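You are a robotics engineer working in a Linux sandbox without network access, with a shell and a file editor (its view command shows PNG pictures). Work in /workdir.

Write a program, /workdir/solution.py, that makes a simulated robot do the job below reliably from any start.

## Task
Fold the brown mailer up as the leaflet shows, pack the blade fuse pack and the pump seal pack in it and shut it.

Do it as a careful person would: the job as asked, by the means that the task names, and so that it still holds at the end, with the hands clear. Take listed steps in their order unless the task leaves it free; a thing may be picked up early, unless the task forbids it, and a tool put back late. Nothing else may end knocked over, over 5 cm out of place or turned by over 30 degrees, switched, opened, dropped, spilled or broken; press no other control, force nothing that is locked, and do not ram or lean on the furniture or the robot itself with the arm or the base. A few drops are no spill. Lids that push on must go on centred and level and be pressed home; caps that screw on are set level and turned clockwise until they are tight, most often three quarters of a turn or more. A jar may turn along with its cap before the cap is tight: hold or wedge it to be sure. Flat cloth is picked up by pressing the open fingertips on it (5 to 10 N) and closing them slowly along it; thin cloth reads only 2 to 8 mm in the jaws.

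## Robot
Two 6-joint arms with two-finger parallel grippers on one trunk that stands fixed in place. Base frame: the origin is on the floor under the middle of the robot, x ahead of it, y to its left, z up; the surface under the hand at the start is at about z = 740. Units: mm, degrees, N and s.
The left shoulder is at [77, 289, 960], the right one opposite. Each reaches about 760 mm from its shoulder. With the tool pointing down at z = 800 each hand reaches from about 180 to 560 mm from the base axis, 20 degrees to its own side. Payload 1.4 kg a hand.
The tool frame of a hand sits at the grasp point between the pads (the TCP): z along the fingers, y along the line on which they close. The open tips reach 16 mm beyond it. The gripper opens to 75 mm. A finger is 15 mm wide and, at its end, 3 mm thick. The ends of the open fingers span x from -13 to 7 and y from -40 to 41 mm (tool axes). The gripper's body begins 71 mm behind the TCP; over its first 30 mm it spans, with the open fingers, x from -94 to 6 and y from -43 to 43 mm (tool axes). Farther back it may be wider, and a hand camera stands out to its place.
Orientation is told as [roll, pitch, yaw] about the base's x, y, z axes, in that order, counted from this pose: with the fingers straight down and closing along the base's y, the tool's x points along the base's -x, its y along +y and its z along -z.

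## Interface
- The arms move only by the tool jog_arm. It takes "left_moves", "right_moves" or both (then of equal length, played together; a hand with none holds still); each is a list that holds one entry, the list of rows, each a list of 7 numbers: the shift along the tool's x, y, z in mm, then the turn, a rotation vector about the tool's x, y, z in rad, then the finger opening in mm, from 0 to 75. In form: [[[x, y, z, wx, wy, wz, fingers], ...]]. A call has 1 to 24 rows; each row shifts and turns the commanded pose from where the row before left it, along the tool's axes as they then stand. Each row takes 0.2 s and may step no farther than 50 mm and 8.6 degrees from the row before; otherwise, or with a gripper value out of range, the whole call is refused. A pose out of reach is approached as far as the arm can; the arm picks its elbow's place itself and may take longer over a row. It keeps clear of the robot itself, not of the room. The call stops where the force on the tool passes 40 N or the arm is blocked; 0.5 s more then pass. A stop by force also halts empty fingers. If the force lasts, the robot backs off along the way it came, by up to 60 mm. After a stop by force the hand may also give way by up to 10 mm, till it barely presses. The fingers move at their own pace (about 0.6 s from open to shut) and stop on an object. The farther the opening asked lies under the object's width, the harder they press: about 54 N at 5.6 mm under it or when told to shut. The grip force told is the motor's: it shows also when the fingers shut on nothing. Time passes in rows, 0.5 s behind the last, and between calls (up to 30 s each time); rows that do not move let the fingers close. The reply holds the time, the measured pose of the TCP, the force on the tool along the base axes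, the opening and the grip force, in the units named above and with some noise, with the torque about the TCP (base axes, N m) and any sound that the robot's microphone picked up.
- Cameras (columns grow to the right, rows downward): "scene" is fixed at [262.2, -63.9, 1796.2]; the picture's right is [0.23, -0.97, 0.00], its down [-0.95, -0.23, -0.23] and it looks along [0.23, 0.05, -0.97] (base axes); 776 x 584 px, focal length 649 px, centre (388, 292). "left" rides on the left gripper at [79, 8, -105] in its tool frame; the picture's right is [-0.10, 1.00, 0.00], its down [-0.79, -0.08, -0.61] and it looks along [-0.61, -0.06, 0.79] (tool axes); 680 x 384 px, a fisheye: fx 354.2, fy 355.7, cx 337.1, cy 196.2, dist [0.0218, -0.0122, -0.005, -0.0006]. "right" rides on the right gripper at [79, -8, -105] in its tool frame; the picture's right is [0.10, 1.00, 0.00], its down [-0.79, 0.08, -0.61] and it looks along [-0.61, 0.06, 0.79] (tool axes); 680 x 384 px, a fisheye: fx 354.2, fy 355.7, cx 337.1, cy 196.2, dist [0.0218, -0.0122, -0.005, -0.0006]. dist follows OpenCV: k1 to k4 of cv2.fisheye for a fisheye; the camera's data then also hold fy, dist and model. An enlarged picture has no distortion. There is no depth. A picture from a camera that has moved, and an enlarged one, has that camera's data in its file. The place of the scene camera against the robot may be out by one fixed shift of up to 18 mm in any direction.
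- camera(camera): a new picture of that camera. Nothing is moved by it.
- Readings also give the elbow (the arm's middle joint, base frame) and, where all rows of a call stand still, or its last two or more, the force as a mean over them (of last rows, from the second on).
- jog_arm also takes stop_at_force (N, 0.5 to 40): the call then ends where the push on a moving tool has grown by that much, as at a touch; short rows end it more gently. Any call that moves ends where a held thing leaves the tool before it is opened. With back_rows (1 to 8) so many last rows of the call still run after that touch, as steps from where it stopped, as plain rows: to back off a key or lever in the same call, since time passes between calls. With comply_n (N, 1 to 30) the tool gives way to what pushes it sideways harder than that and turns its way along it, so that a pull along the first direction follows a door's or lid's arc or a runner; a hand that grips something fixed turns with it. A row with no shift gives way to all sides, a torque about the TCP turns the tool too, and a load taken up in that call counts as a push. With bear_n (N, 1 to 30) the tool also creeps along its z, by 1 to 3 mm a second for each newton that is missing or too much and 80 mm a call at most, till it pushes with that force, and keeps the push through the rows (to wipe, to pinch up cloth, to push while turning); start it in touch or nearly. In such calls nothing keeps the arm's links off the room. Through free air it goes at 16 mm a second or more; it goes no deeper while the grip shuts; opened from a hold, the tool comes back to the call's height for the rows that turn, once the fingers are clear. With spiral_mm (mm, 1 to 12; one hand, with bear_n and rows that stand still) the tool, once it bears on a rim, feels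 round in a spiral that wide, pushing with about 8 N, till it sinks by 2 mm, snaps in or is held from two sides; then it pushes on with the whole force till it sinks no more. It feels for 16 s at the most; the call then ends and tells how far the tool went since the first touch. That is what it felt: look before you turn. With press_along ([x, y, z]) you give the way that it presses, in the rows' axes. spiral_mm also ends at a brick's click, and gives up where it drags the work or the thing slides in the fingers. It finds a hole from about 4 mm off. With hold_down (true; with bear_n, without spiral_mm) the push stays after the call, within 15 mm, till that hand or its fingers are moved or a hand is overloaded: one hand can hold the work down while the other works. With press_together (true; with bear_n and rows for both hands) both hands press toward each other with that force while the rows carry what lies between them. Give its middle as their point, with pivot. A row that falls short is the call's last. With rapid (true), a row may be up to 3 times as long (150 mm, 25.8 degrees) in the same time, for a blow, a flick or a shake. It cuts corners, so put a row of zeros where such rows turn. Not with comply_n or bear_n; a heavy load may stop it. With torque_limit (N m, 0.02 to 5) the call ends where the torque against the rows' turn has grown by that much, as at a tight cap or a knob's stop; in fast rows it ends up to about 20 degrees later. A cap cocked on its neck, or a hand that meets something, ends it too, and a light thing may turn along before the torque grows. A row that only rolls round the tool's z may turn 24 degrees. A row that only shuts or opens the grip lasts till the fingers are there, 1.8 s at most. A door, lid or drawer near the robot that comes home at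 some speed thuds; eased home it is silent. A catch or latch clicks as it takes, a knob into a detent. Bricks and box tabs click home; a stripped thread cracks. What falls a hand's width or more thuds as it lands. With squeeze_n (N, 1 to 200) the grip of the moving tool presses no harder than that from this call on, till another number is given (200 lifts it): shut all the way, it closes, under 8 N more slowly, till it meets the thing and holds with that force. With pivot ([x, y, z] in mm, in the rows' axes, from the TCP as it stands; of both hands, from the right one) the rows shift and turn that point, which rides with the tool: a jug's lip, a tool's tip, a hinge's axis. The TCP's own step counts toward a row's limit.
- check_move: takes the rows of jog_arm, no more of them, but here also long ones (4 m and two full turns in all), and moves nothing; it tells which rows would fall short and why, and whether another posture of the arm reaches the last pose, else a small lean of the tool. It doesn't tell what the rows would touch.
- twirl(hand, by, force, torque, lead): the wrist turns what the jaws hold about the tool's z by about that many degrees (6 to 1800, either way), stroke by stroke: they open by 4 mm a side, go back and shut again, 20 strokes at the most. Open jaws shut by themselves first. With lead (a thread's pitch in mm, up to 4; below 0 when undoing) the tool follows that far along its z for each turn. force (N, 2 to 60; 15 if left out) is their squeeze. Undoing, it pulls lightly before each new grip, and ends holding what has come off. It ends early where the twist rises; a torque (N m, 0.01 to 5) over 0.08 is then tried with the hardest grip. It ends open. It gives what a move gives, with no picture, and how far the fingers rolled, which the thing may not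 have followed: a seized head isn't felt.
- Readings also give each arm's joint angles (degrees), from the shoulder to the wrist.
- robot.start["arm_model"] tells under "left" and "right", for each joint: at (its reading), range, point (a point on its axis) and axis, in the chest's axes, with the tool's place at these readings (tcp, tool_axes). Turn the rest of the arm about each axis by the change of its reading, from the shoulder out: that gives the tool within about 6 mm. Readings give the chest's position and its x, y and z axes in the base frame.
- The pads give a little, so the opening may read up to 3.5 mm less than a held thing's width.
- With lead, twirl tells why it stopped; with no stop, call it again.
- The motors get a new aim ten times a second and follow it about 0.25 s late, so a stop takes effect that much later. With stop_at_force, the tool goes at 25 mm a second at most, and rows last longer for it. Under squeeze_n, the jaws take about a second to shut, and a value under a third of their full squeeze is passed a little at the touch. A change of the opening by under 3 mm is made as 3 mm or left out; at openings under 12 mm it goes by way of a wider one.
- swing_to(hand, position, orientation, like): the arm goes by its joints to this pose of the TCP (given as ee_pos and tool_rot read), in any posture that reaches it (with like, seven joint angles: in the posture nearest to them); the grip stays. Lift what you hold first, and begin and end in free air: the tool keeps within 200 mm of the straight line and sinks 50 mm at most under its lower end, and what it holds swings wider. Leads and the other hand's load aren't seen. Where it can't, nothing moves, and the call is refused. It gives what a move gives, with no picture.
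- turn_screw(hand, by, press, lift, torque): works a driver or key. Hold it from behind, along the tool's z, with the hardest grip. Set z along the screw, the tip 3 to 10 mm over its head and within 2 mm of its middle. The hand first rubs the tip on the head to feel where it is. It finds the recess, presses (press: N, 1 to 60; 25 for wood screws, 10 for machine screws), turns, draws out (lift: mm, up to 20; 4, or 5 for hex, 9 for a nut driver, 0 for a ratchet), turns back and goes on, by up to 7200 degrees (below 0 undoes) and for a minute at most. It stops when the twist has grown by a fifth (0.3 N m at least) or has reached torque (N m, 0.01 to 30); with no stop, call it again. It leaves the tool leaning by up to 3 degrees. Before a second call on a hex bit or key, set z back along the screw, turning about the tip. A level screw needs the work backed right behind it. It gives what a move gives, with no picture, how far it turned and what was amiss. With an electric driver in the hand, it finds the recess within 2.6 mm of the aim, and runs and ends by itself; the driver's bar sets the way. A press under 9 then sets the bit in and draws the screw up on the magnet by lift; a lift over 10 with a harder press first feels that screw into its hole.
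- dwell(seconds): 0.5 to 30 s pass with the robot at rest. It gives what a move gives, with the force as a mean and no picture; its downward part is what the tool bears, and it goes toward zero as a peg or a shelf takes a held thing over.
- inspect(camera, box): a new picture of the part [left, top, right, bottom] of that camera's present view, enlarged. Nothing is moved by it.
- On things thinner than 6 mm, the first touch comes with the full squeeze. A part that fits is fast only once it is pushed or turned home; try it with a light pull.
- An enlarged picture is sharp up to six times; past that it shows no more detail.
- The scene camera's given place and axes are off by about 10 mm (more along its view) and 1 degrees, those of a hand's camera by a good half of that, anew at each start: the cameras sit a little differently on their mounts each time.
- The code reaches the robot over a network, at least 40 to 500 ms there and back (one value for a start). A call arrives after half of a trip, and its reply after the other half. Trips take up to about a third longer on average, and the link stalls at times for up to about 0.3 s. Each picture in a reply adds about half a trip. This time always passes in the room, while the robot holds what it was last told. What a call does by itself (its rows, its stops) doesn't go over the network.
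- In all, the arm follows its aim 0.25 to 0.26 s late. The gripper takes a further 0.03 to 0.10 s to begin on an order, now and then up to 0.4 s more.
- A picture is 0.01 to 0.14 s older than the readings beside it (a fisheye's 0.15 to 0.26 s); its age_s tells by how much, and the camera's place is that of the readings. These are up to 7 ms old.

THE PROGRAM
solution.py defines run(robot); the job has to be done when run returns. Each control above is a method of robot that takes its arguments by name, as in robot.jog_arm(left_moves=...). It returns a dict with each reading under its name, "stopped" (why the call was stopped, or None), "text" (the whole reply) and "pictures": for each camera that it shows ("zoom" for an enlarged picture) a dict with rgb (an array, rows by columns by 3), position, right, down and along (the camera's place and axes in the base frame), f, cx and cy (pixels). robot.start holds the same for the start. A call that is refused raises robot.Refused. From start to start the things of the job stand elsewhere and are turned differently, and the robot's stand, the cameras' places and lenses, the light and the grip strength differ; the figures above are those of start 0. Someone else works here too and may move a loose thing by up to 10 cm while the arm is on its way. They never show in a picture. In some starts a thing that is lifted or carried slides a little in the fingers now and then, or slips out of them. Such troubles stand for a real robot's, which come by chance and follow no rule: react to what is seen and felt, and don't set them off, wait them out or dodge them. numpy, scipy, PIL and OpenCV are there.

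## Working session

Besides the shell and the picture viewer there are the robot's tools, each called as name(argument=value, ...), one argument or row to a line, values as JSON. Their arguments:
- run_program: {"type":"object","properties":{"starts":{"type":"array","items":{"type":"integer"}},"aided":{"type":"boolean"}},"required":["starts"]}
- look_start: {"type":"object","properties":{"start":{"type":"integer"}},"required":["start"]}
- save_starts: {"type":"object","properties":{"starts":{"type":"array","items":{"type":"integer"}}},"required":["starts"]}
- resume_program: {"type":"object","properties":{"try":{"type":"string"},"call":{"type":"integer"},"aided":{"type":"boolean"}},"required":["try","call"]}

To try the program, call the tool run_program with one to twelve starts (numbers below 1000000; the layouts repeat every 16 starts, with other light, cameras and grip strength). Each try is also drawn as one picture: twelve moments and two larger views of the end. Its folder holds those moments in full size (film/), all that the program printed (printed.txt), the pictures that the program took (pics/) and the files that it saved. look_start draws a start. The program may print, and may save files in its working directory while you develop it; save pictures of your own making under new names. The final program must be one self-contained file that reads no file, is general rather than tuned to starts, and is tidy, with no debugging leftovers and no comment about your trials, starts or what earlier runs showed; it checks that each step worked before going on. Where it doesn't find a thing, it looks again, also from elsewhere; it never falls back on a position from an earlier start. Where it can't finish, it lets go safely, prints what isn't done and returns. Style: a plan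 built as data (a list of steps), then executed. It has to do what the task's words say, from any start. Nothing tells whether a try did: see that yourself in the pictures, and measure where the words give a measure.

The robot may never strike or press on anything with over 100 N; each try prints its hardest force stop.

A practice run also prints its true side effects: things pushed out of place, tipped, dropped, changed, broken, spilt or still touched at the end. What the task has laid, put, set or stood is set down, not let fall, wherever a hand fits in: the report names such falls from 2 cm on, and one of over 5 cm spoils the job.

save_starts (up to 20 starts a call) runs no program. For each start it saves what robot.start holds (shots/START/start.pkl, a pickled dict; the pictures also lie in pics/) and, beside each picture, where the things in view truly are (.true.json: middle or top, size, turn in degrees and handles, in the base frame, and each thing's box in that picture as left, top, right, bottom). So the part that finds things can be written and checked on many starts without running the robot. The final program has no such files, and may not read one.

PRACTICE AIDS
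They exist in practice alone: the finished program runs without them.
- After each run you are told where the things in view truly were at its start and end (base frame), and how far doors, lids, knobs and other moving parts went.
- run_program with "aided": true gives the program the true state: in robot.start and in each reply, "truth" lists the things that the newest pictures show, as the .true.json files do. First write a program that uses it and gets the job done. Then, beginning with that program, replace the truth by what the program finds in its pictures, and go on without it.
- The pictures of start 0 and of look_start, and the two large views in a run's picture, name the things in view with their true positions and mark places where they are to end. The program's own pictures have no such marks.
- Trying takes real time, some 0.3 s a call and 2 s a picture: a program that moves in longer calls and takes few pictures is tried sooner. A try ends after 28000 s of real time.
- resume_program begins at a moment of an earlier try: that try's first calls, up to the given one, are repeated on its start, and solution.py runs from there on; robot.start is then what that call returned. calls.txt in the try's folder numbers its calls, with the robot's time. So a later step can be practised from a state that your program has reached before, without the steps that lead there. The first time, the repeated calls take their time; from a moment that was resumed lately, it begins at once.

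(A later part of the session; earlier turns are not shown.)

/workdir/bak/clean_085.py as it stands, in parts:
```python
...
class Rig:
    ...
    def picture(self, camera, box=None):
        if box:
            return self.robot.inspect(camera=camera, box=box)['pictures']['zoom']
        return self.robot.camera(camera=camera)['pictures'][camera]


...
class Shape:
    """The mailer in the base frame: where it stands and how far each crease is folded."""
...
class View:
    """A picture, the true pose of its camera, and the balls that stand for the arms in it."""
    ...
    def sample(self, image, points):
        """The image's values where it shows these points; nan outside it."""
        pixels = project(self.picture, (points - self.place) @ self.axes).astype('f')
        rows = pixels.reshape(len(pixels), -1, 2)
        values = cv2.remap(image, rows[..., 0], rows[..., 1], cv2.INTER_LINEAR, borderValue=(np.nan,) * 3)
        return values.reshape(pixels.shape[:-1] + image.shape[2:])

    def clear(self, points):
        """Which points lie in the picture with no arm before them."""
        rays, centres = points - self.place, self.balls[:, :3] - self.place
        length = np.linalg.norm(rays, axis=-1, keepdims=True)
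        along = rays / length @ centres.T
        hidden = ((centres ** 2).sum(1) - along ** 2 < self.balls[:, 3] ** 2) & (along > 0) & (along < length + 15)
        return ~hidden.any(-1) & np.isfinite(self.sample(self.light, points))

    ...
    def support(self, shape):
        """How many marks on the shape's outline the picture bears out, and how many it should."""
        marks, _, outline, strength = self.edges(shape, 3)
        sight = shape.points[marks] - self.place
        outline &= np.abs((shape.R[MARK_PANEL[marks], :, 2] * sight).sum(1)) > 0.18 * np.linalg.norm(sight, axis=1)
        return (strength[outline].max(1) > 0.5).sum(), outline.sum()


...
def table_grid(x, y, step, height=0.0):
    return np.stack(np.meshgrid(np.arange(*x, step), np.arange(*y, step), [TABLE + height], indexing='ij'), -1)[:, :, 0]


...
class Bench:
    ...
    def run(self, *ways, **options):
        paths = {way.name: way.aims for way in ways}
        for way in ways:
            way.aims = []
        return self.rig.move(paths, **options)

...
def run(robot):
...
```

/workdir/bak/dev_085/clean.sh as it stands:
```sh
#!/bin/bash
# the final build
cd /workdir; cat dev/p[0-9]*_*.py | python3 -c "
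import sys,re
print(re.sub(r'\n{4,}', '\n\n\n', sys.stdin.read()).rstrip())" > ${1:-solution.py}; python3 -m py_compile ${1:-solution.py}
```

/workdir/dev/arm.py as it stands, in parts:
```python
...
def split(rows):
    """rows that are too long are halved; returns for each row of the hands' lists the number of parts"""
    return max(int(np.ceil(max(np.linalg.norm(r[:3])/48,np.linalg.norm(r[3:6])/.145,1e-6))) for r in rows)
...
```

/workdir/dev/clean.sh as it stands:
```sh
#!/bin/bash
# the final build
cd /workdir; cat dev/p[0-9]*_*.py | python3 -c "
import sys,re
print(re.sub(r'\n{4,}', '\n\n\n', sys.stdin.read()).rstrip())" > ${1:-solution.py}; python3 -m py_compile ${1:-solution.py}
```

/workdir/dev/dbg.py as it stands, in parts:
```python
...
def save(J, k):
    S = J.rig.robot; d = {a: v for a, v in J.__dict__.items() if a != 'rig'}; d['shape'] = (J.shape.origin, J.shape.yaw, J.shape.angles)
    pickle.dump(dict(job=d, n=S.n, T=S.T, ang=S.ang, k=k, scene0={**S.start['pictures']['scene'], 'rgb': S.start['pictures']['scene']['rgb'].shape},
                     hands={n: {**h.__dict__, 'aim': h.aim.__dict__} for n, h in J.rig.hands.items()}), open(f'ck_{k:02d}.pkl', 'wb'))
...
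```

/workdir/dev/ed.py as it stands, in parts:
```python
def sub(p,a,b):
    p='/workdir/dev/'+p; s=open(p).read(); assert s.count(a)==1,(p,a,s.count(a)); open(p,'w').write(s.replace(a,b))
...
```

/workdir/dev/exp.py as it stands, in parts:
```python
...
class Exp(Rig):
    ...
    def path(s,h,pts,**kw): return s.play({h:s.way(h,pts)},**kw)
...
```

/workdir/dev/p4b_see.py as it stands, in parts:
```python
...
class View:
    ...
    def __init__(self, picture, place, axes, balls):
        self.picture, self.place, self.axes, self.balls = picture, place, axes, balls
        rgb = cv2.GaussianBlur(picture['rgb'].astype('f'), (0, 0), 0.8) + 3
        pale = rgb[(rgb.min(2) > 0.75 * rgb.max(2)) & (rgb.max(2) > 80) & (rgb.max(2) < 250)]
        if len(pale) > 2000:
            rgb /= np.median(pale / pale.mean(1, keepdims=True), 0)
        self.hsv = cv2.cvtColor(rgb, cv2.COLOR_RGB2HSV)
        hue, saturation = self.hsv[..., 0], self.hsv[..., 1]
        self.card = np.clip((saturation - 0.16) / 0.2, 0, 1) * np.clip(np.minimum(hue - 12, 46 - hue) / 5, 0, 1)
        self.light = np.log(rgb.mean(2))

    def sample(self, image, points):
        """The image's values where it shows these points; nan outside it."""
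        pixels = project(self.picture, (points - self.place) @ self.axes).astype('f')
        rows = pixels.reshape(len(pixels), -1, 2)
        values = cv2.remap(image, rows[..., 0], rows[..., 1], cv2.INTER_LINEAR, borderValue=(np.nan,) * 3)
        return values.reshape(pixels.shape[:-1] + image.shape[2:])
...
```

View /tmp/m.png

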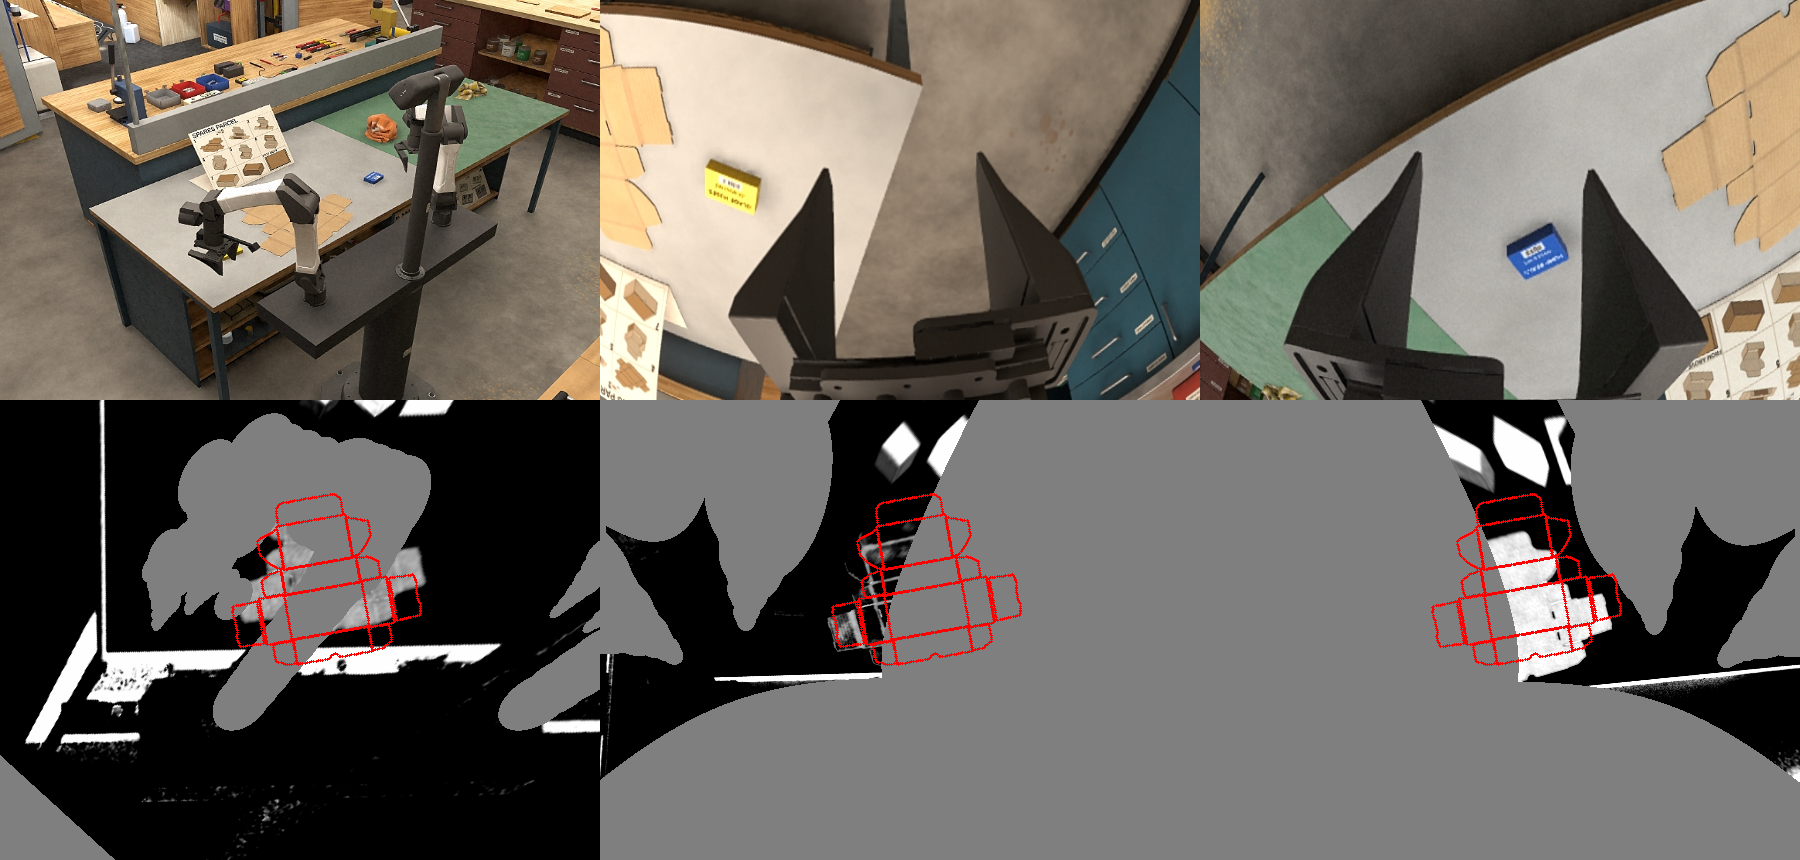

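```bash
cd /workdir && ls runs/084_start23/*.pkl | wc -l; ls -d runs/08[34]* | tr '\n' ' '; nproc; cat > /tmp/s103/wb.py <<'E'
import sys,glob,pickle,numpy as np,cv2,importlib.util
from multiprocessing import Pool
def load(path):
    sp=importlib.util.spec_from_file_location('sol',path); m=importlib.util.module_from_spec(sp); sp.loader.exec_module(m); return m
S=load('/workdir/bak/clean_085.py')
def unpack(v):
    return S.View({**v['meta'],'rgb':cv2.imdecode(v['png'],1)},v['place'],v['axes'],v['balls'])
G=S.table_grid((340,650),(-450,450),8)
def one(run):
    out={}
    for f in sorted(glob.glob(run+'/see_*.pkl'))[::3]:
        d=pickle.load(open(f,'rb')); sh=S.Shape(*d['after'])
        for v in d['views']:
            V=unpack(v); rgb=cv2.GaussianBlur(V.picture['rgb'].astype('f'),(0,0),0.8)+3
            pale=rgb[(rgb.min(2)>0.75*rgb.max(2))&(rgb.max(2)>80)&(rgb.max(2)<250)]
            a=np.median(pale/pale.mean(1,keepdims=True),0) if len(pale)>2000 else np.ones(3)
            t=V.sample(rgb,G)[V.clear(G)]; t=t[(t.min(1)>0.75*t.max(1))&(t.max(1)>80)&(t.max(1)<250)]
            b=np.median(t/t.mean(1,keepdims=True),0) if len(t)>50 else np.full(3,np.nan)
            fd=V.support(sh)
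            out.setdefault(v['cam'],[]).append((a[0]/a[2],b[0]/b[2],len(t),fd[0]/max(fd[1],1) if fd[1]>20 else np.nan))
    s=run[-11:]
    for c,r in out.items():
        r=np.array(r); s+=f' | {c[0]} now {np.percentile(r[:,0],[0,50,100]).round(2)} tab {np.nanpercentile(r[:,1],[0,50,100]).round(2)} n{r[:,2].min():.0f} sup{np.nanmedian(r[:,3]):.2f}'
    return s
with Pool(4) as p:
    for s in p.imap(one,sorted(glob.glob('/workdir/runs/084_*'))): print(s)
E
python3 /tmp/s103/wb.py
```

```text
54
runs/083_start16 runs/083_start17 runs/083_start18 runs/083_start20 runs/083_start21 runs/083_start23 runs/083_start24 runs/083_start25 runs/083_start27 runs/083_start28 runs/083_start29 runs/083_start30 runs/084_start19 runs/084_start22 runs/084_start23 runs/084_start26 runs/084_start31 runs/084_start32 runs/084_start36 runs/084_start37 runs/084_start40 runs/084_start43 runs/084_start45 runs/084_start46 2
084_start19 | s now [1.09 1.09 1.1 ] tab [1.09 1.09 1.09] n795 sup0.98 | l now [1.07 1.08 1.08] tab [1.07 1.07 1.07] n1301 sup0.96 | r now [1.03 1.03 1.03] tab [1.03 1.03 1.03] n1401 sup0.95
084_start22 | s now [1.02 1.03 1.03] tab [1.02 1.02 1.03] n1026 sup0.99 | l now [0.92 0.92 0.92] tab [0.91 0.91 0.91] n1346 sup0.98 | r now [0.99 0.99 0.99] tab [0.98 0.98 0.99] n1471 sup0.95
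084_start23 | s now [1.07 1.08 1.08] tab [1.07 1.07 1.08] n1118 sup0.97 | l now [1.05 1.06 1.07] tab [1.05 1.05 1.05] n1198 sup0.88 | r now [1.05 1.05 1.05] tab [1.05 1.05 1.05] n1267 sup0.89
084_start26 | s now [1.19 1.19 1.19] tab [1.18 1.18 1.19] n1056 sup0.99 | l now [1.17 1.18 1.18] tab [1.17 1.17 1.17] n1382 sup0.98 | r now [1.13 1.13 1.14] tab [1.13 1.13 1.13] n1504 sup0.96
084_start31 | s now [1.15 1.15 1.15] tab [1.15 1.15 1.15] n726 sup0.98 | l now [1.09 1.09 1.09] tab [1.09 1.09 1.09] n1428 sup0.95 | r now [1.13 1.13 1.13] tab [1.13 1.13 1.13] n1460 sup0.95
084_start32 | s now [1.12 1.12 1.13] tab [1.12 1.12 1.12] n969 sup0.99 | l now [1.08 1.08 1.08] tab [1.07 1.07 1.07] n1321 sup0.98 | r now [1.04 1.04 1.04] tab [1.04 1.04 1.04] n1445 sup0.96
084_start36 | s now [1. 1. 1.] tab [0.99 1.   1.  ] n973 sup0.99 | l now [1.17 1.17 1.17] tab [1.16 1.17 1.17] n1380 sup0.97 | r now [1.09 1.09 1.1 ] tab [1.09 1.09 1.09] n1481 sup0.95
084_start37 | s now [1.08 1.09 1.09] tab [1.08 1.08 1.08] n1492 sup0.99 | l now [1.07 1.07 1.07] tab [1.07 1.07 1.07] n1355 sup0.94 | r now [1.21 1.22 1.22] tab [1.21 1.22 1.22] n1373 sup0.97
084_start40 | s now [1.05 1.06 1.06] tab [1.05 1.05 1.06] n907 sup0.98 | l now [1.04 1.04 1.05] tab [1.04 1.04 1.04] n1479 sup0.95 | r now [1.04 1.04 1.05] tab [1.04 1.04 1.04] n1178 sup0.92
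084_start43 | s now [0.96 0.96 0.97] tab [0.96 0.96 0.97] n609 sup0.99 | l now [1.06 1.07 1.07] tab [1.06 1.06 1.06] n1472 sup0.98 | r now [1.07 1.07 1.07] tab [1.06 1.07 1.07] n1465 sup0.96
084_start45 | s now [1.13 1.13 1.13] tab [1.12 1.12 1.13] n912 sup0.99 | l now [1.17 1.18 1.18] tab [1.17 1.17 1.17] n1362 sup0.98 | r now [1.08 1.08 1.08] tab [1.08 1.08 1.08] n1481 sup0.96
084_start46 | s now [1.08 1.08 1.08] tab [1.07 1.07 1.08] n1071 sup0.99 | l now [1.16 1.16 1.16] tab [1.15 1.15 1.16] n1260 sup0.99 | r now [1.14 1.14 1.14] tab [1.14 1.14 1.14] n1542 sup0.95
```

```bash
cd /workdir && cat dev/ed.py; python3 - <<'E'
import sys; sys.path.insert(0,'dev')
from ed import *
sub('p4b_see.py','''        pale = rgb[(rgb.min(2) > 0.75 * rgb.max(2)) & (rgb.max(2) > 80) & (rgb.max(2) < 250)]
        if len(pale) > 2000:
            rgb /= np.median(pale / pale.mean(1, keepdims=True), 0)
        self.hsv''','''        self.light = np.log(rgb.mean(2))
        table = table_grid((340, 650), (-450, 450), 8)    # its grey top sets the white balance
        top = self.sample(rgb, table)[self.clear(table)]
        pale = top[(top.min(1) > 0.75 * top.max(1)) & (top.max(1) > 80) & (top.max(1) < 250)]
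        if len(pale) > 50:
            rgb /= np.median(pale / pale.mean(1, keepdims=True), 0)
        self.hsv''')
E
grep -n "self.light" dev/*.py
```

```text
def sub(p,a,b):
    p='/workdir/dev/'+p; s=open(p).read(); assert s.count(a)==1,(p,a,s.count(a)); open(p,'w').write(s.replace(a,b))
def between(p,a,b,new):
    p='/workdir/dev/'+p; s=open(p).read(); assert s.count(a)==1,(p,a,s.count(a)); i=s.index(a); j=s.index(b,i); open(p,'w').write(s[:i]+new+s[j:])
dev/p4b_see.py:69:        self.light = np.log(rgb.mean(2))
dev/p4b_see.py:78:        self.light = np.log(rgb.mean(2))
dev/p4b_see.py:93:        return ~hidden.any(-1) & np.isfinite(self.sample(self.light, points))
dev/p4b_see.py:120:        card, light = (self.sample(image, comb).mean(2) for image in (self.card, self.light))
```

```bash
cd /workdir && python3 - <<'E'
import sys; sys.path.insert(0,'dev')
from ed import *
sub('p4b_see.py','''np.minimum(hue - 12, 46 - hue) / 5, 0, 1)
        self.light = np.log(rgb.mean(2))
''','''np.minimum(hue - 12, 46 - hue) / 5, 0, 1)
''')
E
for r in runs/08[234]_*; do echo $r $(grep ' cal ' $r/log.txt); done; for s in 0 1 2 3 4 5 6 7 8 9 10 11 12 13 14 15; do python3 -c "
import json;d=json.load(open('shots/$s/pics/000_scene.json'));t=json.load(open('shots/$s/pics/000_scene.true.json'))['things'][0];print($s,d['position'],d['along'],d['f'],t['centre'],t['yaw'])"; done; dev/clean.sh /tmp/s103/new.py; python3 /tmp/s103/rep.py /tmp/s103/new.py runs/085_start103
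```

```text
runs/082_start2
runs/083_start16 cal [9, 9] 0.70 cal [9, 9] 0.61
runs/083_start17 cal [6, 8] 0.58 cal [9, 9] 0.58
runs/083_start18 cal [6, 7] 0.60 cal [9, 9] 0.61
runs/083_start20 cal [9, 9] 0.59 cal [9, 9] 0.58
runs/083_start21 cal [9, 9] 0.52 cal [9, 9] 0.53
runs/083_start23 cal [8, 9] 0.69 cal [9, 9] 0.81
runs/083_start24 cal [8, 8] 0.66 cal [9, 9] 0.69
runs/083_start25 cal [8, 8] 0.54 cal [9, 9] 0.69
runs/083_start27 cal [8, 9] 0.64 cal [9, 9] 0.58
runs/083_start28 cal [8, 9] 0.59 cal [9, 9] 0.61
runs/083_start29 cal [9, 9] 0.46 cal [9, 9] 0.45
runs/083_start30 cal [8, 9] 0.53 cal [9, 9] 0.59
runs/084_start19 cal [8, 8] 0.61 cal [9, 9] 0.61
runs/084_start22 cal [9, 8] 0.53 cal [9, 9] 0.52
runs/084_start23 cal [8, 9] 3.12 cal [8, 8] 0.69 cal [9, 9] 0.77
runs/084_start26 cal [8, 9] 0.55 cal [9, 9] 0.55
runs/084_start31 cal [9, 9] 0.77 cal [9, 9] 0.70
runs/084_start32 cal [9, 9] 0.67 cal [9, 9] 0.59
runs/084_start36 cal [9, 9] 0.60 cal [9, 9] 0.61
runs/084_start37 cal [8, 9] 0.51 cal [9, 9] 0.55
runs/084_start40 cal [8, 8] 0.67 cal [9, 9] 0.73
runs/084_start43 cal [9, 9] 0.60 cal [9, 9] 0.62
runs/084_start45 cal [9, 8] 0.45 cal [9, 9] 0.47
runs/084_start46 cal [8, 9] 0.56 cal [9, 9] 0.56
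0 [262.2, -63.9, 1796.2] [0.2267, 0.0542, -0.9725] 648.9 [402.0, -40.0, 741.0] -125.0
1 [178.3, -269.2, 1775.4] [0.1423, 0.173, -0.9746] 507.5 [437.0, -188.0, 741.0] -92.0
2 [338.7, -207.2, 1796.7] [0.1532, 0.0572, -0.9865] 519.3 [451.0, -157.0, 741.0] -89.0
3 [359.0, -19.2, 1805.1] [0.1493, -0.0041, -0.9888] 659.8 [467.0, -24.0, 741.0] -118.0
4 [246.7, -156.3, 1817.3] [0.188, 0.1115, -0.9758] 774.4 [360.0, -90.0, 741.0] -75.0
5 [361.1, -54.5, 1763.8] [0.1227, 0.1063, -0.9867] 630.3 [414.0, -7.0, 741.0] -112.0
6 [108.5, 463.5, 1518.3] [0.2713, -0.5954, -0.7562] 579.6 [321.0, -76.0, 741.0] -93.0
7 [413.3, -189.6, 1796.6] [0.0661, 0.0275, -0.9974] 506.3 [473.0, -67.0, 741.0] -80.0
8 [333.8, -135.0, 1763.6] [0.1577, 0.1939, -0.9683] 537.0 [468.0, 72.0, 741.0] -58.0
9 [318.1, -56.5, 1774.9] [0.2608, 0.0608, -0.9635] 673.5 [486.0, 45.0, 741.0] -151.0
10 [246.6, -104.1, 1794.7] [0.1975, 0.0518, -0.9789] 599.5 [333.0, -35.0, 741.0] -104.0
11 [240.3, -85.0, 1809.7] [0.079, 0.0918, -0.9926] 444.7 [297.0, 18.0, 741.0] -97.0
12 [190.1, -232.7, 1769.4] [0.1543, 0.2125, -0.9649] 463.4 [423.0, -52.0, 741.0] -79.0
13 [240.5, -168.8, 1802.5] [0.1276, 0.1398, -0.9819] 406.4 [287.0, -42.0, 741.0] -86.0
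14 [155.8, -193.4, 2164.6] [0.1322, 0.1049, -0.9857] 665.1 [311.0, -129.0, 741.0] -95.0
15 [182.1, 126.5, 1744.5] [0.2978, -0.0909, -0.9503] 668.1 [413.0, -31.0, 741.0] -127.0
[535. -75. 740.] -80 0.42311276794035413
[490. -70. 740.] 44
scene (array([-1485.51196922, -1057.38740533,  1416.00266087]), array([[ 0.59400663, -0.46631328,  0.65551792],
       [-0.8045207 , -0.34534107,  0.48326151],
       [ 0.00101427, -0.81444369, -0.58024193]]))
None
None
None
None
None
None
None
scene None
None
None
None
None
None
None
None
```

```bash
cd /workdir && python3 - <<'E'
import json,glob,numpy as np
seen={}
for f in glob.glob('runs/*/pics/000_scene.json'):
    n=int(f.split('/')[1].split('start')[1].split('_')[0]); seen[n]=json.load(open(f))
for n in sorted(seen):
    d=seen[n]; p=np.array(d['position']); v=p-(400,0,740)
    print(n,p.round(),'dist %.0f elev %.0f f %.0f mm/px %.1f'%(np.linalg.norm(v),np.degrees(np.arcsin(v[2]/np.linalg.norm(v))),d['f'],np.linalg.norm(v)/d['f']))
E
```

```text
0 [ 262.  -64. 1796.] dist 1067 elev 82 f 649 mm/px 1.6
1 [ 178. -269. 1775.] dist 1093 elev 71 f 508 mm/px 2.2
2 [ 339. -207. 1797.] dist 1079 elev 78 f 519 mm/px 2.1
3 [ 359.  -19. 1805.] dist 1066 elev 88 f 660 mm/px 1.6
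4 [ 247. -156. 1817.] dist 1099 elev 79 f 774 mm/px 1.4
5 [ 361.  -54. 1764.] dist 1026 elev 86 f 630 mm/px 1.6
6 [ 108.  464. 1518.] dist 952 elev 55 f 580 mm/px 1.6
7 [ 413. -190. 1797.] dist 1074 elev 80 f 506 mm/px 2.1
8 [ 334. -135. 1764.] dist 1035 elev 82 f 537 mm/px 1.9
9 [ 318.  -56. 1775.] dist 1040 elev 85 f 674 mm/px 1.5
10 [ 247. -104. 1795.] dist 1071 elev 80 f 600 mm/px 1.8
11 [ 240.  -85. 1810.] dist 1085 elev 80 f 445 mm/px 2.4
12 [ 190. -233. 1769.] dist 1076 elev 73 f 463 mm/px 2.3
13 [ 240. -169. 1802.] dist 1088 elev 78 f 406 mm/px 2.7
14 [ 156. -193. 2165.] dist 1458 elev 78 f 665 mm/px 2.2
15 [ 182.  126. 1744.] dist 1036 elev 76 f 668 mm/px 1.6
16 [ 303.  -70. 1805.] dist 1072 elev 84 f 507 mm/px 2.1
17 [ 114. -284. 2125.] dist 1442 elev 74 f 764 mm/px 1.9
18 [ 198. -230. 1805.] dist 1108 elev 74 f 518 mm/px 2.1
19 [ 274.  -43. 1786.] dist 1054 elev 83 f 612 mm/px 1.7
20 [  41. -289. 2174.] dist 1506 elev 72 f 802 mm/px 1.9
21 [ 386. -194. 1808.] dist 1086 elev 80 f 592 mm/px 1.8
22 [  98. -343. 2075.] dist 1411 elev 71 f 785 mm/px 1.8
23 [ 387.  -76. 1868.] dist 1130 elev 86 f 551 mm/px 2.1
24 [ 306. -145. 1843.] dist 1116 elev 81 f 591 mm/px 1.9
25 [ 385.   10. 1831.] dist 1091 elev 89 f 524 mm/px 2.1
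26 [  94. -203. 2111.] dist 1420 elev 75 f 706 mm/px 2.0
27 [  42.  718. 1393.] dist 1035 elev 39 f 657 mm/px 1.6
28 [ 288. -205. 1802.] dist 1088 elev 78 f 437 mm/px 2.5
29 [ 240. -148. 1804.] dist 1086 elev 78 f 518 mm/px 2.1
30 [ -25. -307. 2081.] dist 1440 elev 69 f 720 mm/px 2.0
31 [ 163.   10. 2119.] dist 1399 elev 80 f 802 mm/px 1.7
32 [ -47. 1291. 1805.] dist 1732 elev 38 f 802 mm/px 2.2
36 [-1.000e+00 -3.610e+02  2.079e+03] dist 1444 elev 68 f 802 mm/px 1.8
37 [ 193. -684. 1846.] dist 1317 elev 57 f 802 mm/px 1.6
40 [ 324.  -62. 1784.] dist 1049 elev 85 f 640 mm/px 1.6
43 [  66.   11. 1773.] dist 1086 elev 72 f 673 mm/px 1.6
45 [ 205. -197. 1794.] dist 1089 elev 75 f 616 mm/px 1.8
46 [ 197. -301. 1801.] dist 1122 elev 71 f 554 mm/px 2.0
100 [ 253. -283. 1796.] dist 1103 elev 73 f 579 mm/px 1.9
101 [ 256. -208. 1772.] dist 1063 elev 76 f 565 mm/px 1.9
102 [   77. -1125.  1490.] dist 1390 elev 33 f 802 mm/px 1.7
103 [-829. 1204. 2152.] dist 2226 elev 39 f 802 mm/px 2.8
104 [ 332.  -56. 1798.] dist 1062 elev 85 f 644 mm/px 1.6
105 [ 272.  -59. 1802.] dist 1071 elev 82 f 656 mm/px 1.6
106 [ 180.   69. 2132.] dist 1411 elev 81 f 802 mm/px 1.8
107 [  93. -244. 2116.] dist 1431 elev 74 f 646 mm/px 2.2
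108 [ 138. -158. 1763.] dist 1068 elev 73 f 553 mm/px 1.9
109 [ 150. -329. 1755.] dist 1096 elev 68 f 516 mm/px 2.1
110 [ 107. -144. 2142.] dist 1439 elev 77 f 772 mm/px 1.9
111 [ 108. -396. 2034.] dist 1384 elev 69 f 791 mm/px 1.7
```

save_starts(
  starts=[200,201,202,203,204,205,206,207,208,209,210,211,212,213,214,215,216,217,218,219],
)

```text
shots/200: start.pkl, pics/000_scene.true.json, pics/000_right.true.json, pics/000_left.true.json
shots/201: start.pkl, pics/000_scene.true.json, pics/000_right.true.json, pics/000_left.true.json
shots/202: start.pkl, pics/000_scene.true.json, pics/000_right.true.json, pics/000_left.true.json
shots/203: start.pkl, pics/000_scene.true.json, pics/000_right.true.json, pics/000_left.true.json
shots/204: start.pkl, pics/000_scene.true.json, pics/000_right.true.json, pics/000_left.true.json
shots/205: start.pkl, pics/000_scene.true.json, pics/000_right.true.json, pics/000_left.true.json
shots/206: start.pkl, pics/000_scene.true.json, pics/000_right.true.json, pics/000_left.true.json
shots/207: start.pkl, pics/000_scene.true.json, pics/000_right.true.json, pics/000_left.true.json
shots/208: start.pkl, pics/000_scene.true.json, pics/000_right.true.json, pics/000_left.true.json
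shots/209: start.pkl, pics/000_scene.true.json, pics/000_right.true.json, pics/000_left.true.json
shots/210: start.pkl, pics/000_scene.true.json, pics/000_right.true.json, pics/000_left.true.json
shots/211: start.pkl, pics/000_scene.true.json, pics/000_right.true.json, pics/000_left.true.json
shots/212: start.pkl, pics/000_scene.true.json, pics/000_right.true.json, pics/000_left.true.json
shots/213: start.pkl, pics/000_scene.true.json, pics/000_right.true.json, pics/000_left.true.json
shots/214: start.pkl, pics/000_scene.true.json, pics/000_right.true.json, pics/000_left.true.json
shots/215: start.pkl, pics/000_scene.true.json, pics/000_right.true.json, pics/000_left.true.json
shots/216: start.pkl, pics/000_scene.true.json, pics/000_right.true.json, pics/000_left.true.json
shots/217: start.pkl, pics/000_scene.true.json, pics/000_right.true.json, pics/000_left.true.json
shots/218: start.pkl, pics/000_scene.true.json, pics/000_right.true.json, pics/000_left.true.json
shots/219: start.pkl, pics/000_scene.true.json, pics/000_right.true.json, pics/000_left.true.json
```

```bash
cd /workdir && python3 - <<'E'
import json,glob,numpy as np
from PIL import Image
W=Image.new('RGB',(388*5,292*4))
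for i,n in enumerate(range(200,220)):
    d=json.load(open(f'shots/{n}/pics/000_scene.json')); p=np.array(d['position']); v=p-(400,0,740)
    print(n,n%16,p.round().astype(int),'dist %.0f elev %.0f f %.0f mm/px %.1f'%(np.linalg.norm(v),np.degrees(np.arcsin(v[2]/np.linalg.norm(v))),d['f'],np.linalg.norm(v)/d['f']))
    W.paste(Image.open(f'shots/{n}/pics/000_scene.png').resize((388,292)),(388*(i%5),292*(i//5)))
W.save('/tmp/m.png')
E
```

```text
200 8 [ 190 -216 1791] dist 1094 elev 74 f 626 mm/px 1.7
201 9 [ 311   61 1824] dist 1089 elev 84 f 550 mm/px 2.0
202 10 [ -58 -240 2055] dist 1413 elev 69 f 765 mm/px 1.8
203 11 [ 240  -77 1810] dist 1085 elev 81 f 454 mm/px 2.4
204 12 [ 374 -193 1819] dist 1096 elev 80 f 452 mm/px 2.4
205 13 [ 250 -255 1792] dist 1093 elev 74 f 509 mm/px 2.1
206 14 [ 217 -334 1783] dist 1110 elev 70 f 477 mm/px 2.3
207 15 [ 128   60 1783] dist 1080 elev 75 f 631 mm/px 1.7
208 0 [ 364   67 1814] dist 1076 elev 86 f 589 mm/px 1.8
209 1 [  87  -32 2132] dist 1428 elev 77 f 802 mm/px 1.8
210 2 [ 321 -157 1892] dist 1166 elev 81 f 510 mm/px 2.3
211 3 [  90   58 2092] dist 1388 elev 77 f 802 mm/px 1.7
212 4 [  91 -738 1450] dist 1070 elev 42 f 802 mm/px 1.3
213 5 [ 389 -200 1807] dist 1086 elev 79 f 586 mm/px 1.9
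214 6 [ -54 -287 2034] dist 1401 elev 67 f 802 mm/px 1.7
215 7 [ 394 -228 1790] dist 1074 elev 78 f 505 mm/px 2.1
216 8 [ 295   76 1875] dist 1143 elev 84 f 607 mm/px 1.9
217 9 [ 372   54 1785] dist 1046 elev 87 f 424 mm/px 2.5
218 10 [ -37 -186 2070] dist 1412 elev 70 f 791 mm/px 1.8
219 11 [ 249 -134 1804] dist 1083 elev 79 f 466 mm/px 2.3
```

View /tmp/m.png

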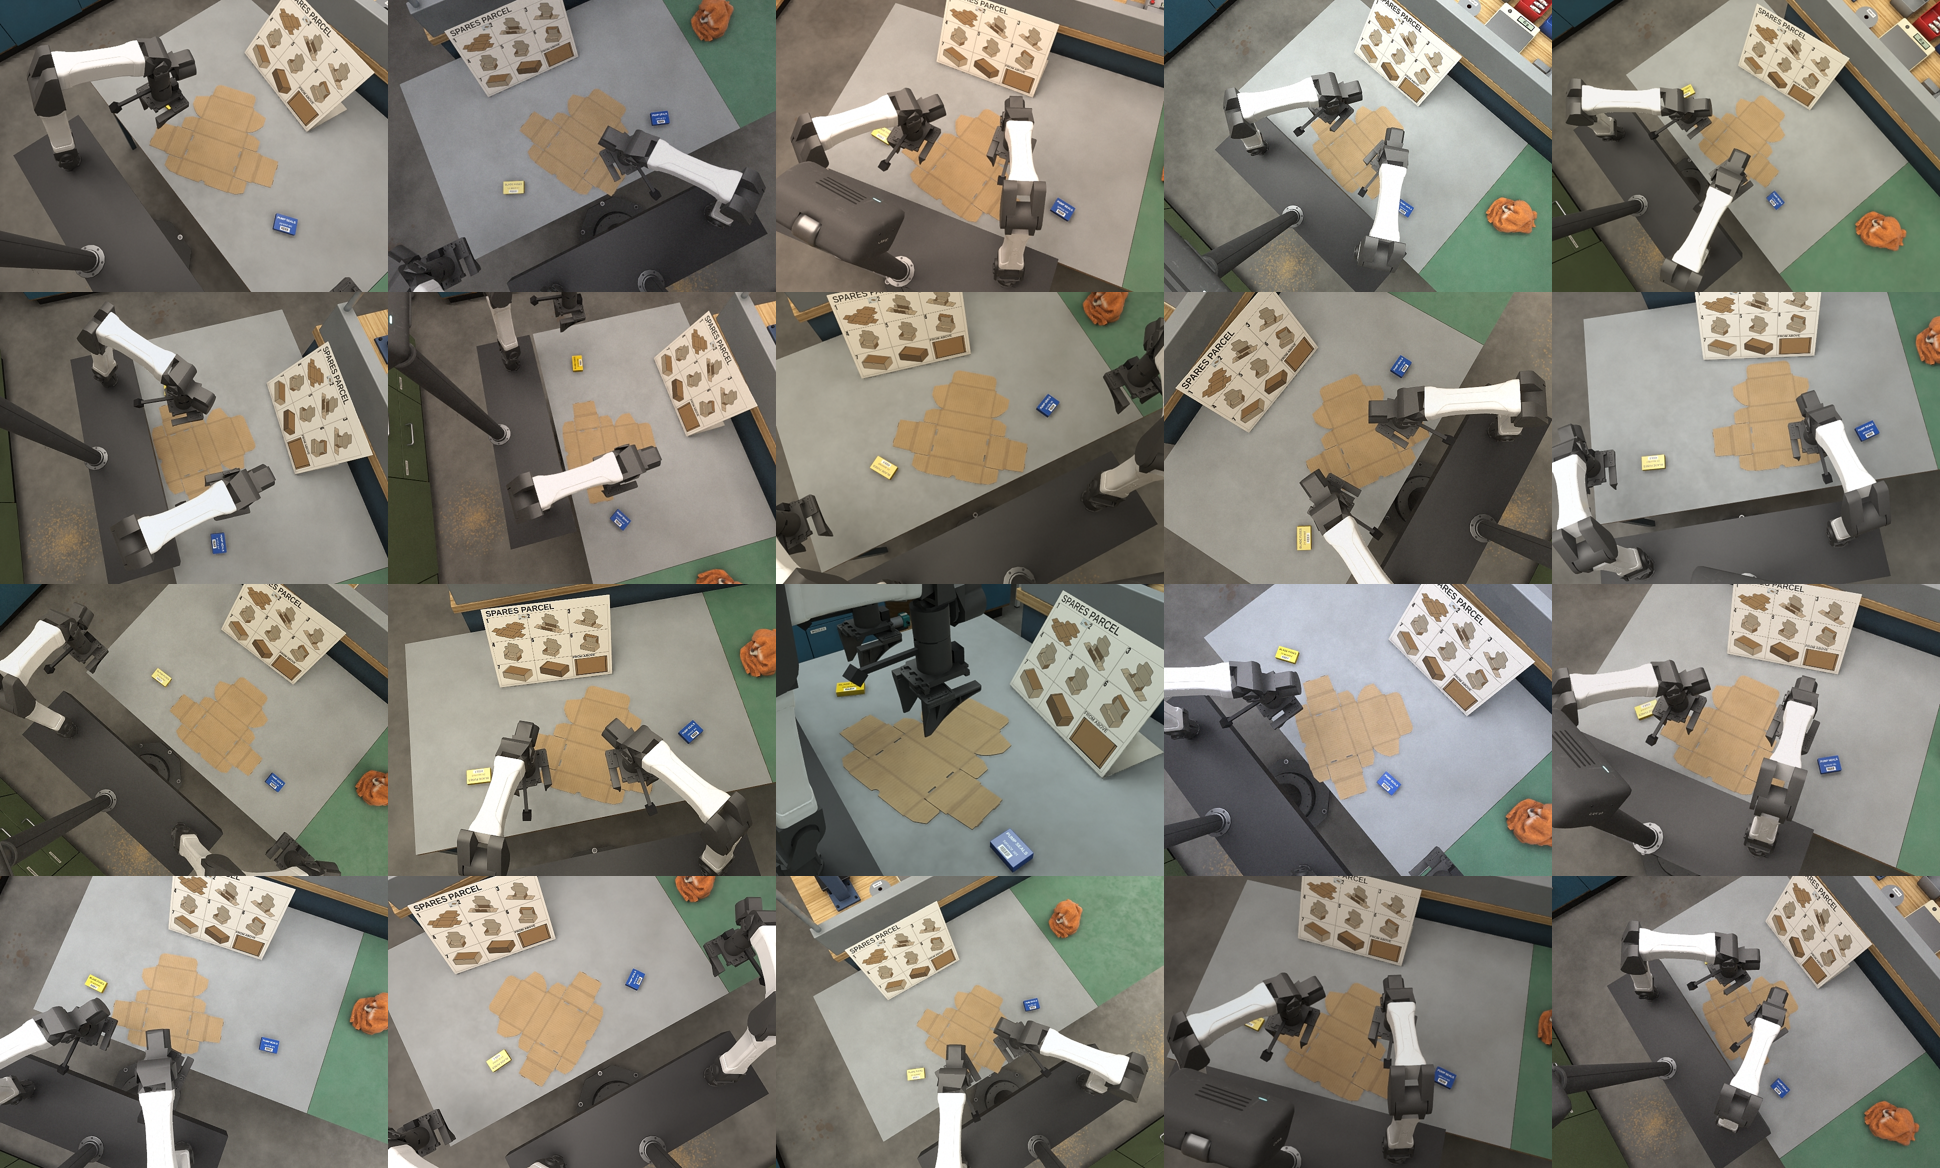

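```bash
cd /workdir && sed -n 140,330p dev/p6_steps.py; grep -n "def attitude" -A8 dev/p1_geom.py dev/p*.py | head -14
```

```text
        if self.pick(name, pack, 0) and self.carry(name, pack, [Aim(spot + UP * 14, R, 0, pace=100)]):
            self.rig.move({name: [Aim(spot - UP, R, 0, pace=SLOW)]})
            self.rig.grip(name, 75)
        self.park(name)

    def is_packed(self, pack, _):
        """Whether a camera sees the pack lying on the floor of the box."""
        M = rotz(self.shape.yaw)
        top = self.shape.origin + (table_grid((-88, 89), (-52, 53), 3, CARD + PACKS[pack][1][2]) - UP * TABLE) @ M.T
        for camera in ('scene', *SIDE):
            view = self.view(camera, True)
            shown = view.clear(top) & (self.shape.cast(view.place, top.reshape(-1, 3))[1] > 0).reshape(top.shape[:2])
            if (shown & (view.sample(pack_colour(view, pack), top) > 0.5)).sum() * 9 > 500:
                return True
        return False

    def is_handy(self, name, pack):
        """Whether the hand reaches the pack with the lean that it needs in the box, and keeps clear of the wings."""
        aim = self.grasp(SIDE[name], *self.packs[pack], PACK_LEAN)
        hull = aim.tcp + np.r_[HULL, HULL - 80 * UP] @ aim.R.T
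        beside = SIDE[name] * (hull - self.shape.origin) @ rotz(self.shape.yaw)[:, 0]
        return aim.margin(SIDE[name]) >= 8 and beside.min() > 165

    def lay_in(self, name, pack, u):
        """Take the pack from beside the box over its wall and down to its floor, once the box is seen anew."""
        if self.measure([self.view('scene', True), self.view(OTHER[name])], {}) is None:
            self.run(self.way(name).to(by=-19 * UP, pace=SLOW), carrying=True)
            self.rig.grip(name, 75)
            return
        way = self.way(name).to((180, -4, 24), (0, 0, PACK_LEAN), pace=100).to((175, -4, 92)).to((u, -4, 92))
        if self.carry(name, pack, way.aims):
            way = self.way(name).to((u, 4, 55), pace=STEADY).to((u, 6, 22))
            self.run(way.to().to(), carrying=True)
            self.run(way.to((u, 6, 6), pace=SLOW), carrying=True)
            self.rig.grip(name, way.hand.width + 8)

    def pack(self, pack, u):
        """Lay a pack on the floor of the box, this far to the right of its middle.
        One that lies awkwardly is first laid down anew."""
        self.let_go()
        name = self.locate(pack)
        if self.is_handy(name, pack) and self.pick(name, pack, PACK_LEAN):
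            way = self.way(name)
            way.to((max(way.tip()[0], 250), way.tip()[1], 22), pace=100).to((250, -4, 24), (0, 0, PACK_LEAN))
            if self.carry(name, pack, way.aims):
                self.lay_in(name, pack, u * SIDE[name])
            way = self.way(name)
            self.run(way.to((way.tip()[0], -4, 105), pace=STEADY).to(by=(60, -20, 25), pace=FAST))
        else:
            self.locate(pack)
            self.put_aside(pack)
        self.see()

    # ---- front and back walls

    def lift_walls(self):
        """Lift the blank by its front edge to break the back wall's crease, then stand the front wall up."""
        self.hold('left', 'back wall')
        way, out, hinge = self.way('right'), -BACK, vec(45, 56.5, CARD / 2)
        way.to((110, -100, 120), (90, 15, 10), 60, 1, NONE, FAST)
        pivot, radius = self.catch(way, vec(45, 56.5, 0), vec(45, -119.5, 0), ((90, 0, 8),) * 2, 60, 1)
        self.run(way.arc(pivot, out, radius, (3, 6, 10, 15, 20, 25, 30, 35, 40), 0.7, 3.5, SLOW,
                         lambda angle: (90, min(angle - 3, 22), 8)))
        caught = abs(np.linalg.norm((way.tip() - pivot)[1:]) - radius) < 7
        self.run(way.arc(pivot, out, radius, (30, 20, 12), 0.5, 2, STEADY).to(by=14 * out, push=NONE))
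        if not caught:
            self.run(way.to(by=(0, 0, 70)))
            return
        self.run(way.to((45, -128, 5)))
        self.run(way.to((45, -119, 5), push=2.5 * BACK, pace=SLOW))
        for angle, radius in ((6, 175), (21.5, 173), (42, 169), (63, 166), (85, 164), (100, 163)):
            way.arc(hinge, out, radius, [angle], 1.2, 2.5 * max(cos(angle), 0), 80)
        self.run(way)
        self.run(way.arc(hinge, out, 150, [100], 1.2, 1, SLOW))
        self.rig.wait(8)
        self.run(way.arc(hinge, out, 150, (90, 80, 72), 0.5, 0, STEADY))
        self.run(way.to(gap=0, push=NONE).to().to().to())

        def pinch_at(floor, wall):
            tip = hinge + 113 * vec(0, -cos(floor), sin(floor)) + 37 * vec(0, -cos(wall), sin(wall))
            return way.to(tip, (90, 22, 0, 90 - wall), finger=0, pace=STEADY)

        self.run(pinch_at(55, 85))
        holder = self.way('left')
        holder.to(holder.tip(), push=-UP * 2).to(by=UP * 8, push=NONE, pace=SLOW)
        self.run(holder.to((200, 60, 110), (90, 35, 0), pace=FAST))
        self.holder = self.held = None
        for floor in (40, 25, 10, 0):
            pinch_at(floor, 90)
        self.run(way.to(push=-2 * UP))
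        pinch_at(0, 105)
        self.run(pinch_at(0, 115))
        self.rig.wait(3)
        self.run(pinch_at(0, 80))
        self.run(way.to(gap=40, push=NONE).to().to().to(by=UP * 70).to((150, -70, 135), pace=FAST))
        self.see({'back': 48, 'front': 62})

    @contextmanager
    def back_wall_at(self, name, top):
        """Keep the back wall pushed forward to this angle, by the lid's wing."""
        way, start = self.way(name), self.angle('back')
        hinge = vec(106, 63.5, CARD / 2)

        def radius(angle):
            return np.interp(angle, (40, 80), (120, 135))

        def lean(angle):
            return max(0, 0.9 * (90 - angle)), 60, 0

        def swing(angle, force):
            way.arc(hinge + UP * 3 * (angle > 110), BACK, radius(angle), [angle], force, 0, STEADY, lean)

        behind = hinge + radius(start - 14) * vec(0, cos(start - 14), sin(start - 14))
        way.to((210, 0, 150), (30, 55, 0), 0, 0, NONE, FAST).to(behind + (62, -45, 25), lean(start))
        way.to(behind + (50, -4, 0))
        self.run(way.to(behind, pace=STEADY))
        for angle in np.linspace(start - 5, top, int((top - start) / 11) + 3):
            swing(angle, 1.4 * np.clip((angle - start + 10) / 60, 0, 1))
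        self.follow(way, 0.8)
        yield
        for angle in np.arange(top - 20, 65, -20):
            swing(angle, max(0, (angle - 90) / 60))
        self.run(way.to(by=(60, 0, 0), pace=FAST).to(by=(35, -50, 20)))

    def fold_back_wall(self):
        self.hold('left', 'side flap')
        with self.back_wall_at('right', 150):
            self.rig.wait(SET_TIME)
        self.see({'back': 83})

    def fold_front_wall(self):
        self.hold('left', 'side flap')
        way, start, hinge = self.way('right'), self.angle('front'), vec(-30, -56.5, CARD / 2)

        def at(angle):
            return (hinge + 48 * vec(0, -cos(angle), sin(angle)) - CARD / 2 * vec(0, sin(angle), cos(angle))
                    - 15 * max(0, cos(angle + 5)) * BACK)

        way.to((190, -60, 150), (90, 30, 5), 38, 1, NONE, FAST).to(at(start - 12) + (0, -6, 70), (90, 20, 5))
        self.run(way.to(by=UP * -70, pace=STEADY))
        for angle in np.linspace(start, 148, 9):
            force = 4 * np.clip((angle - start + 10) / 60, 0, 1)
            way.to(at(angle), push=force * vec(0, sin(angle), cos(angle)), pace=GENTLE)
        self.run(way)
        self.rig.wait(SET_TIME)
        for angle in (130, 110, 90, 75):
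            way.to(at(angle), push=4 * max(0, (angle - 85) / 65) * vec(0, sin(angle), cos(angle)))
        self.run(way.to(by=(0, -6, 60), pace=STEADY).to((150, -60, 140), pace=FAST))
        self.see({'front': 83})

    def fold_ear(self, name, wall):
        self.hold(OTHER[name], 'side flap')
        way, side, tilt = self.way(name), -1 if wall == 'front' else 1, 84
        inward = vec(0, -side * sin(tilt), cos(tilt))
        hinge = vec(95, 56.5 * side, CARD / 2) + 13 * vec(0, side * cos(tilt), sin(tilt))

        def lean(angle):
            return [np.interp(angle + 10, (0, 75, 150), values) for values in zip(*EAR_LEANS[wall])]

        start = hinge + 36 * RIGHT - 19 * inward
        if wall == 'back':
            way.to((220, 20, 120), (-10, 35, 0), 0, 0, NONE, FAST).to(start + (85, -5, 65), lean(-10))
            way.to(start + (32, 0, 18))
        else:
            start += (-2, 3, 7)
            way.to(start + (10, 15, 80), lean(-10), 0, 0, NONE, FAST).to(start + (5, -4, 50))
        self.run(way.to(start, pace=STEADY))
        for angle in np.linspace(0, 153, 10):
            way.arc(hinge, RIGHT, 36, [angle - 10], 1.2 * min(1, angle / 25), 0.2, GENTLE, lean, inward)
        if self.follow(way.to()):
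            self.rig.wait(SET_TIME)
            for angle in (130, 110, 90, 70):
                way.arc(hinge, RIGHT, 36, [angle - 10], max(0, (angle - 90) / 60), 0, GENTLE, lean, inward)
            way.to(by=(25, 0, 15), pace=FAST)
        else:
            way.to(way.tip(), push=NONE).to(by=(15, 0, 40), pace=STEADY)
        self.run(way.to(by=(45, 0, 55), pace=FAST))
        self.see({wall: self.angle(wall), f'{name} {wall} ear': 88})

    def straighten(self, wall):
        """Nudge a wall that has sagged outward back to upright."""
        name = OTHER[self.holder] if self.holder else 'right'
        self.hold(OTHER[name], 'side flap')
        if wall == 'back':
            with self.back_wall_at(name, 96):
                self.rig.wait(1)
        else:
            way, hinge, out = self.way(name), vec(60, -60, CARD / 2), -BACK
            start = hinge + 50 * vec(0, -cos(self.angle(wall) - 18), sin(self.angle(wall) - 18))
            self.run(way.to((180, -60, 150), (90, 25, 5), 0, 0, NONE, FAST).to(start + UP * 60).to(start, pace=STEADY))
            self.follow(way.arc(hinge, out, 50, [75], 0.4, 0, STEADY).arc(hinge, out, 50, (86, 93), 1.3, 0, STEADY))
dev/p1_geom.py:56:def attitude(side, roll, out=0.0, forward=0.0, over=0.0):
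dev/p1_geom.py-57-    """Tool axes in the mailer's frame. The tool points down; at roll 0 it closes along u with its camera
dev/p1_geom.py-58-    toward the robot, at roll 90 along v with its camera outward. It then leans outward and toward the robot,
dev/p1_geom.py-59-    and last is turned over toward the robot about u."""
dev/p1_geom.py-60-    down = np.array([[0.0, -1, 0], [-1, 0, 0], [0, 0, -1]])
dev/p1_geom.py-61-    R = rot(np.radians([over, 0, 0])) @ rot(np.radians([forward, out, 0])) @ rotz(roll) @ down
dev/p1_geom.py-62-    return np.diag([side, 1, 1]) @ R @ np.diag([1, side, 1])
dev/p1_geom.py-63-
--
dev/p1_geom.py:56:def attitude(side, roll, out=0.0, forward=0.0, over=0.0):
dev/p1_geom.py-57-    """Tool axes in the mailer's frame. The tool points down; at roll 0 it closes along u with its camera
dev/p1_geom.py-58-    toward the robot, at roll 90 along v with its camera outward. It then leans outward and toward the robot,
dev/p1_geom.py-59-    and last is turned over toward the robot about u."""
dev/p1_geom.py-60-    down = np.array([[0.0, -1, 0], [-1, 0, 0], [0, 0, -1]])
```

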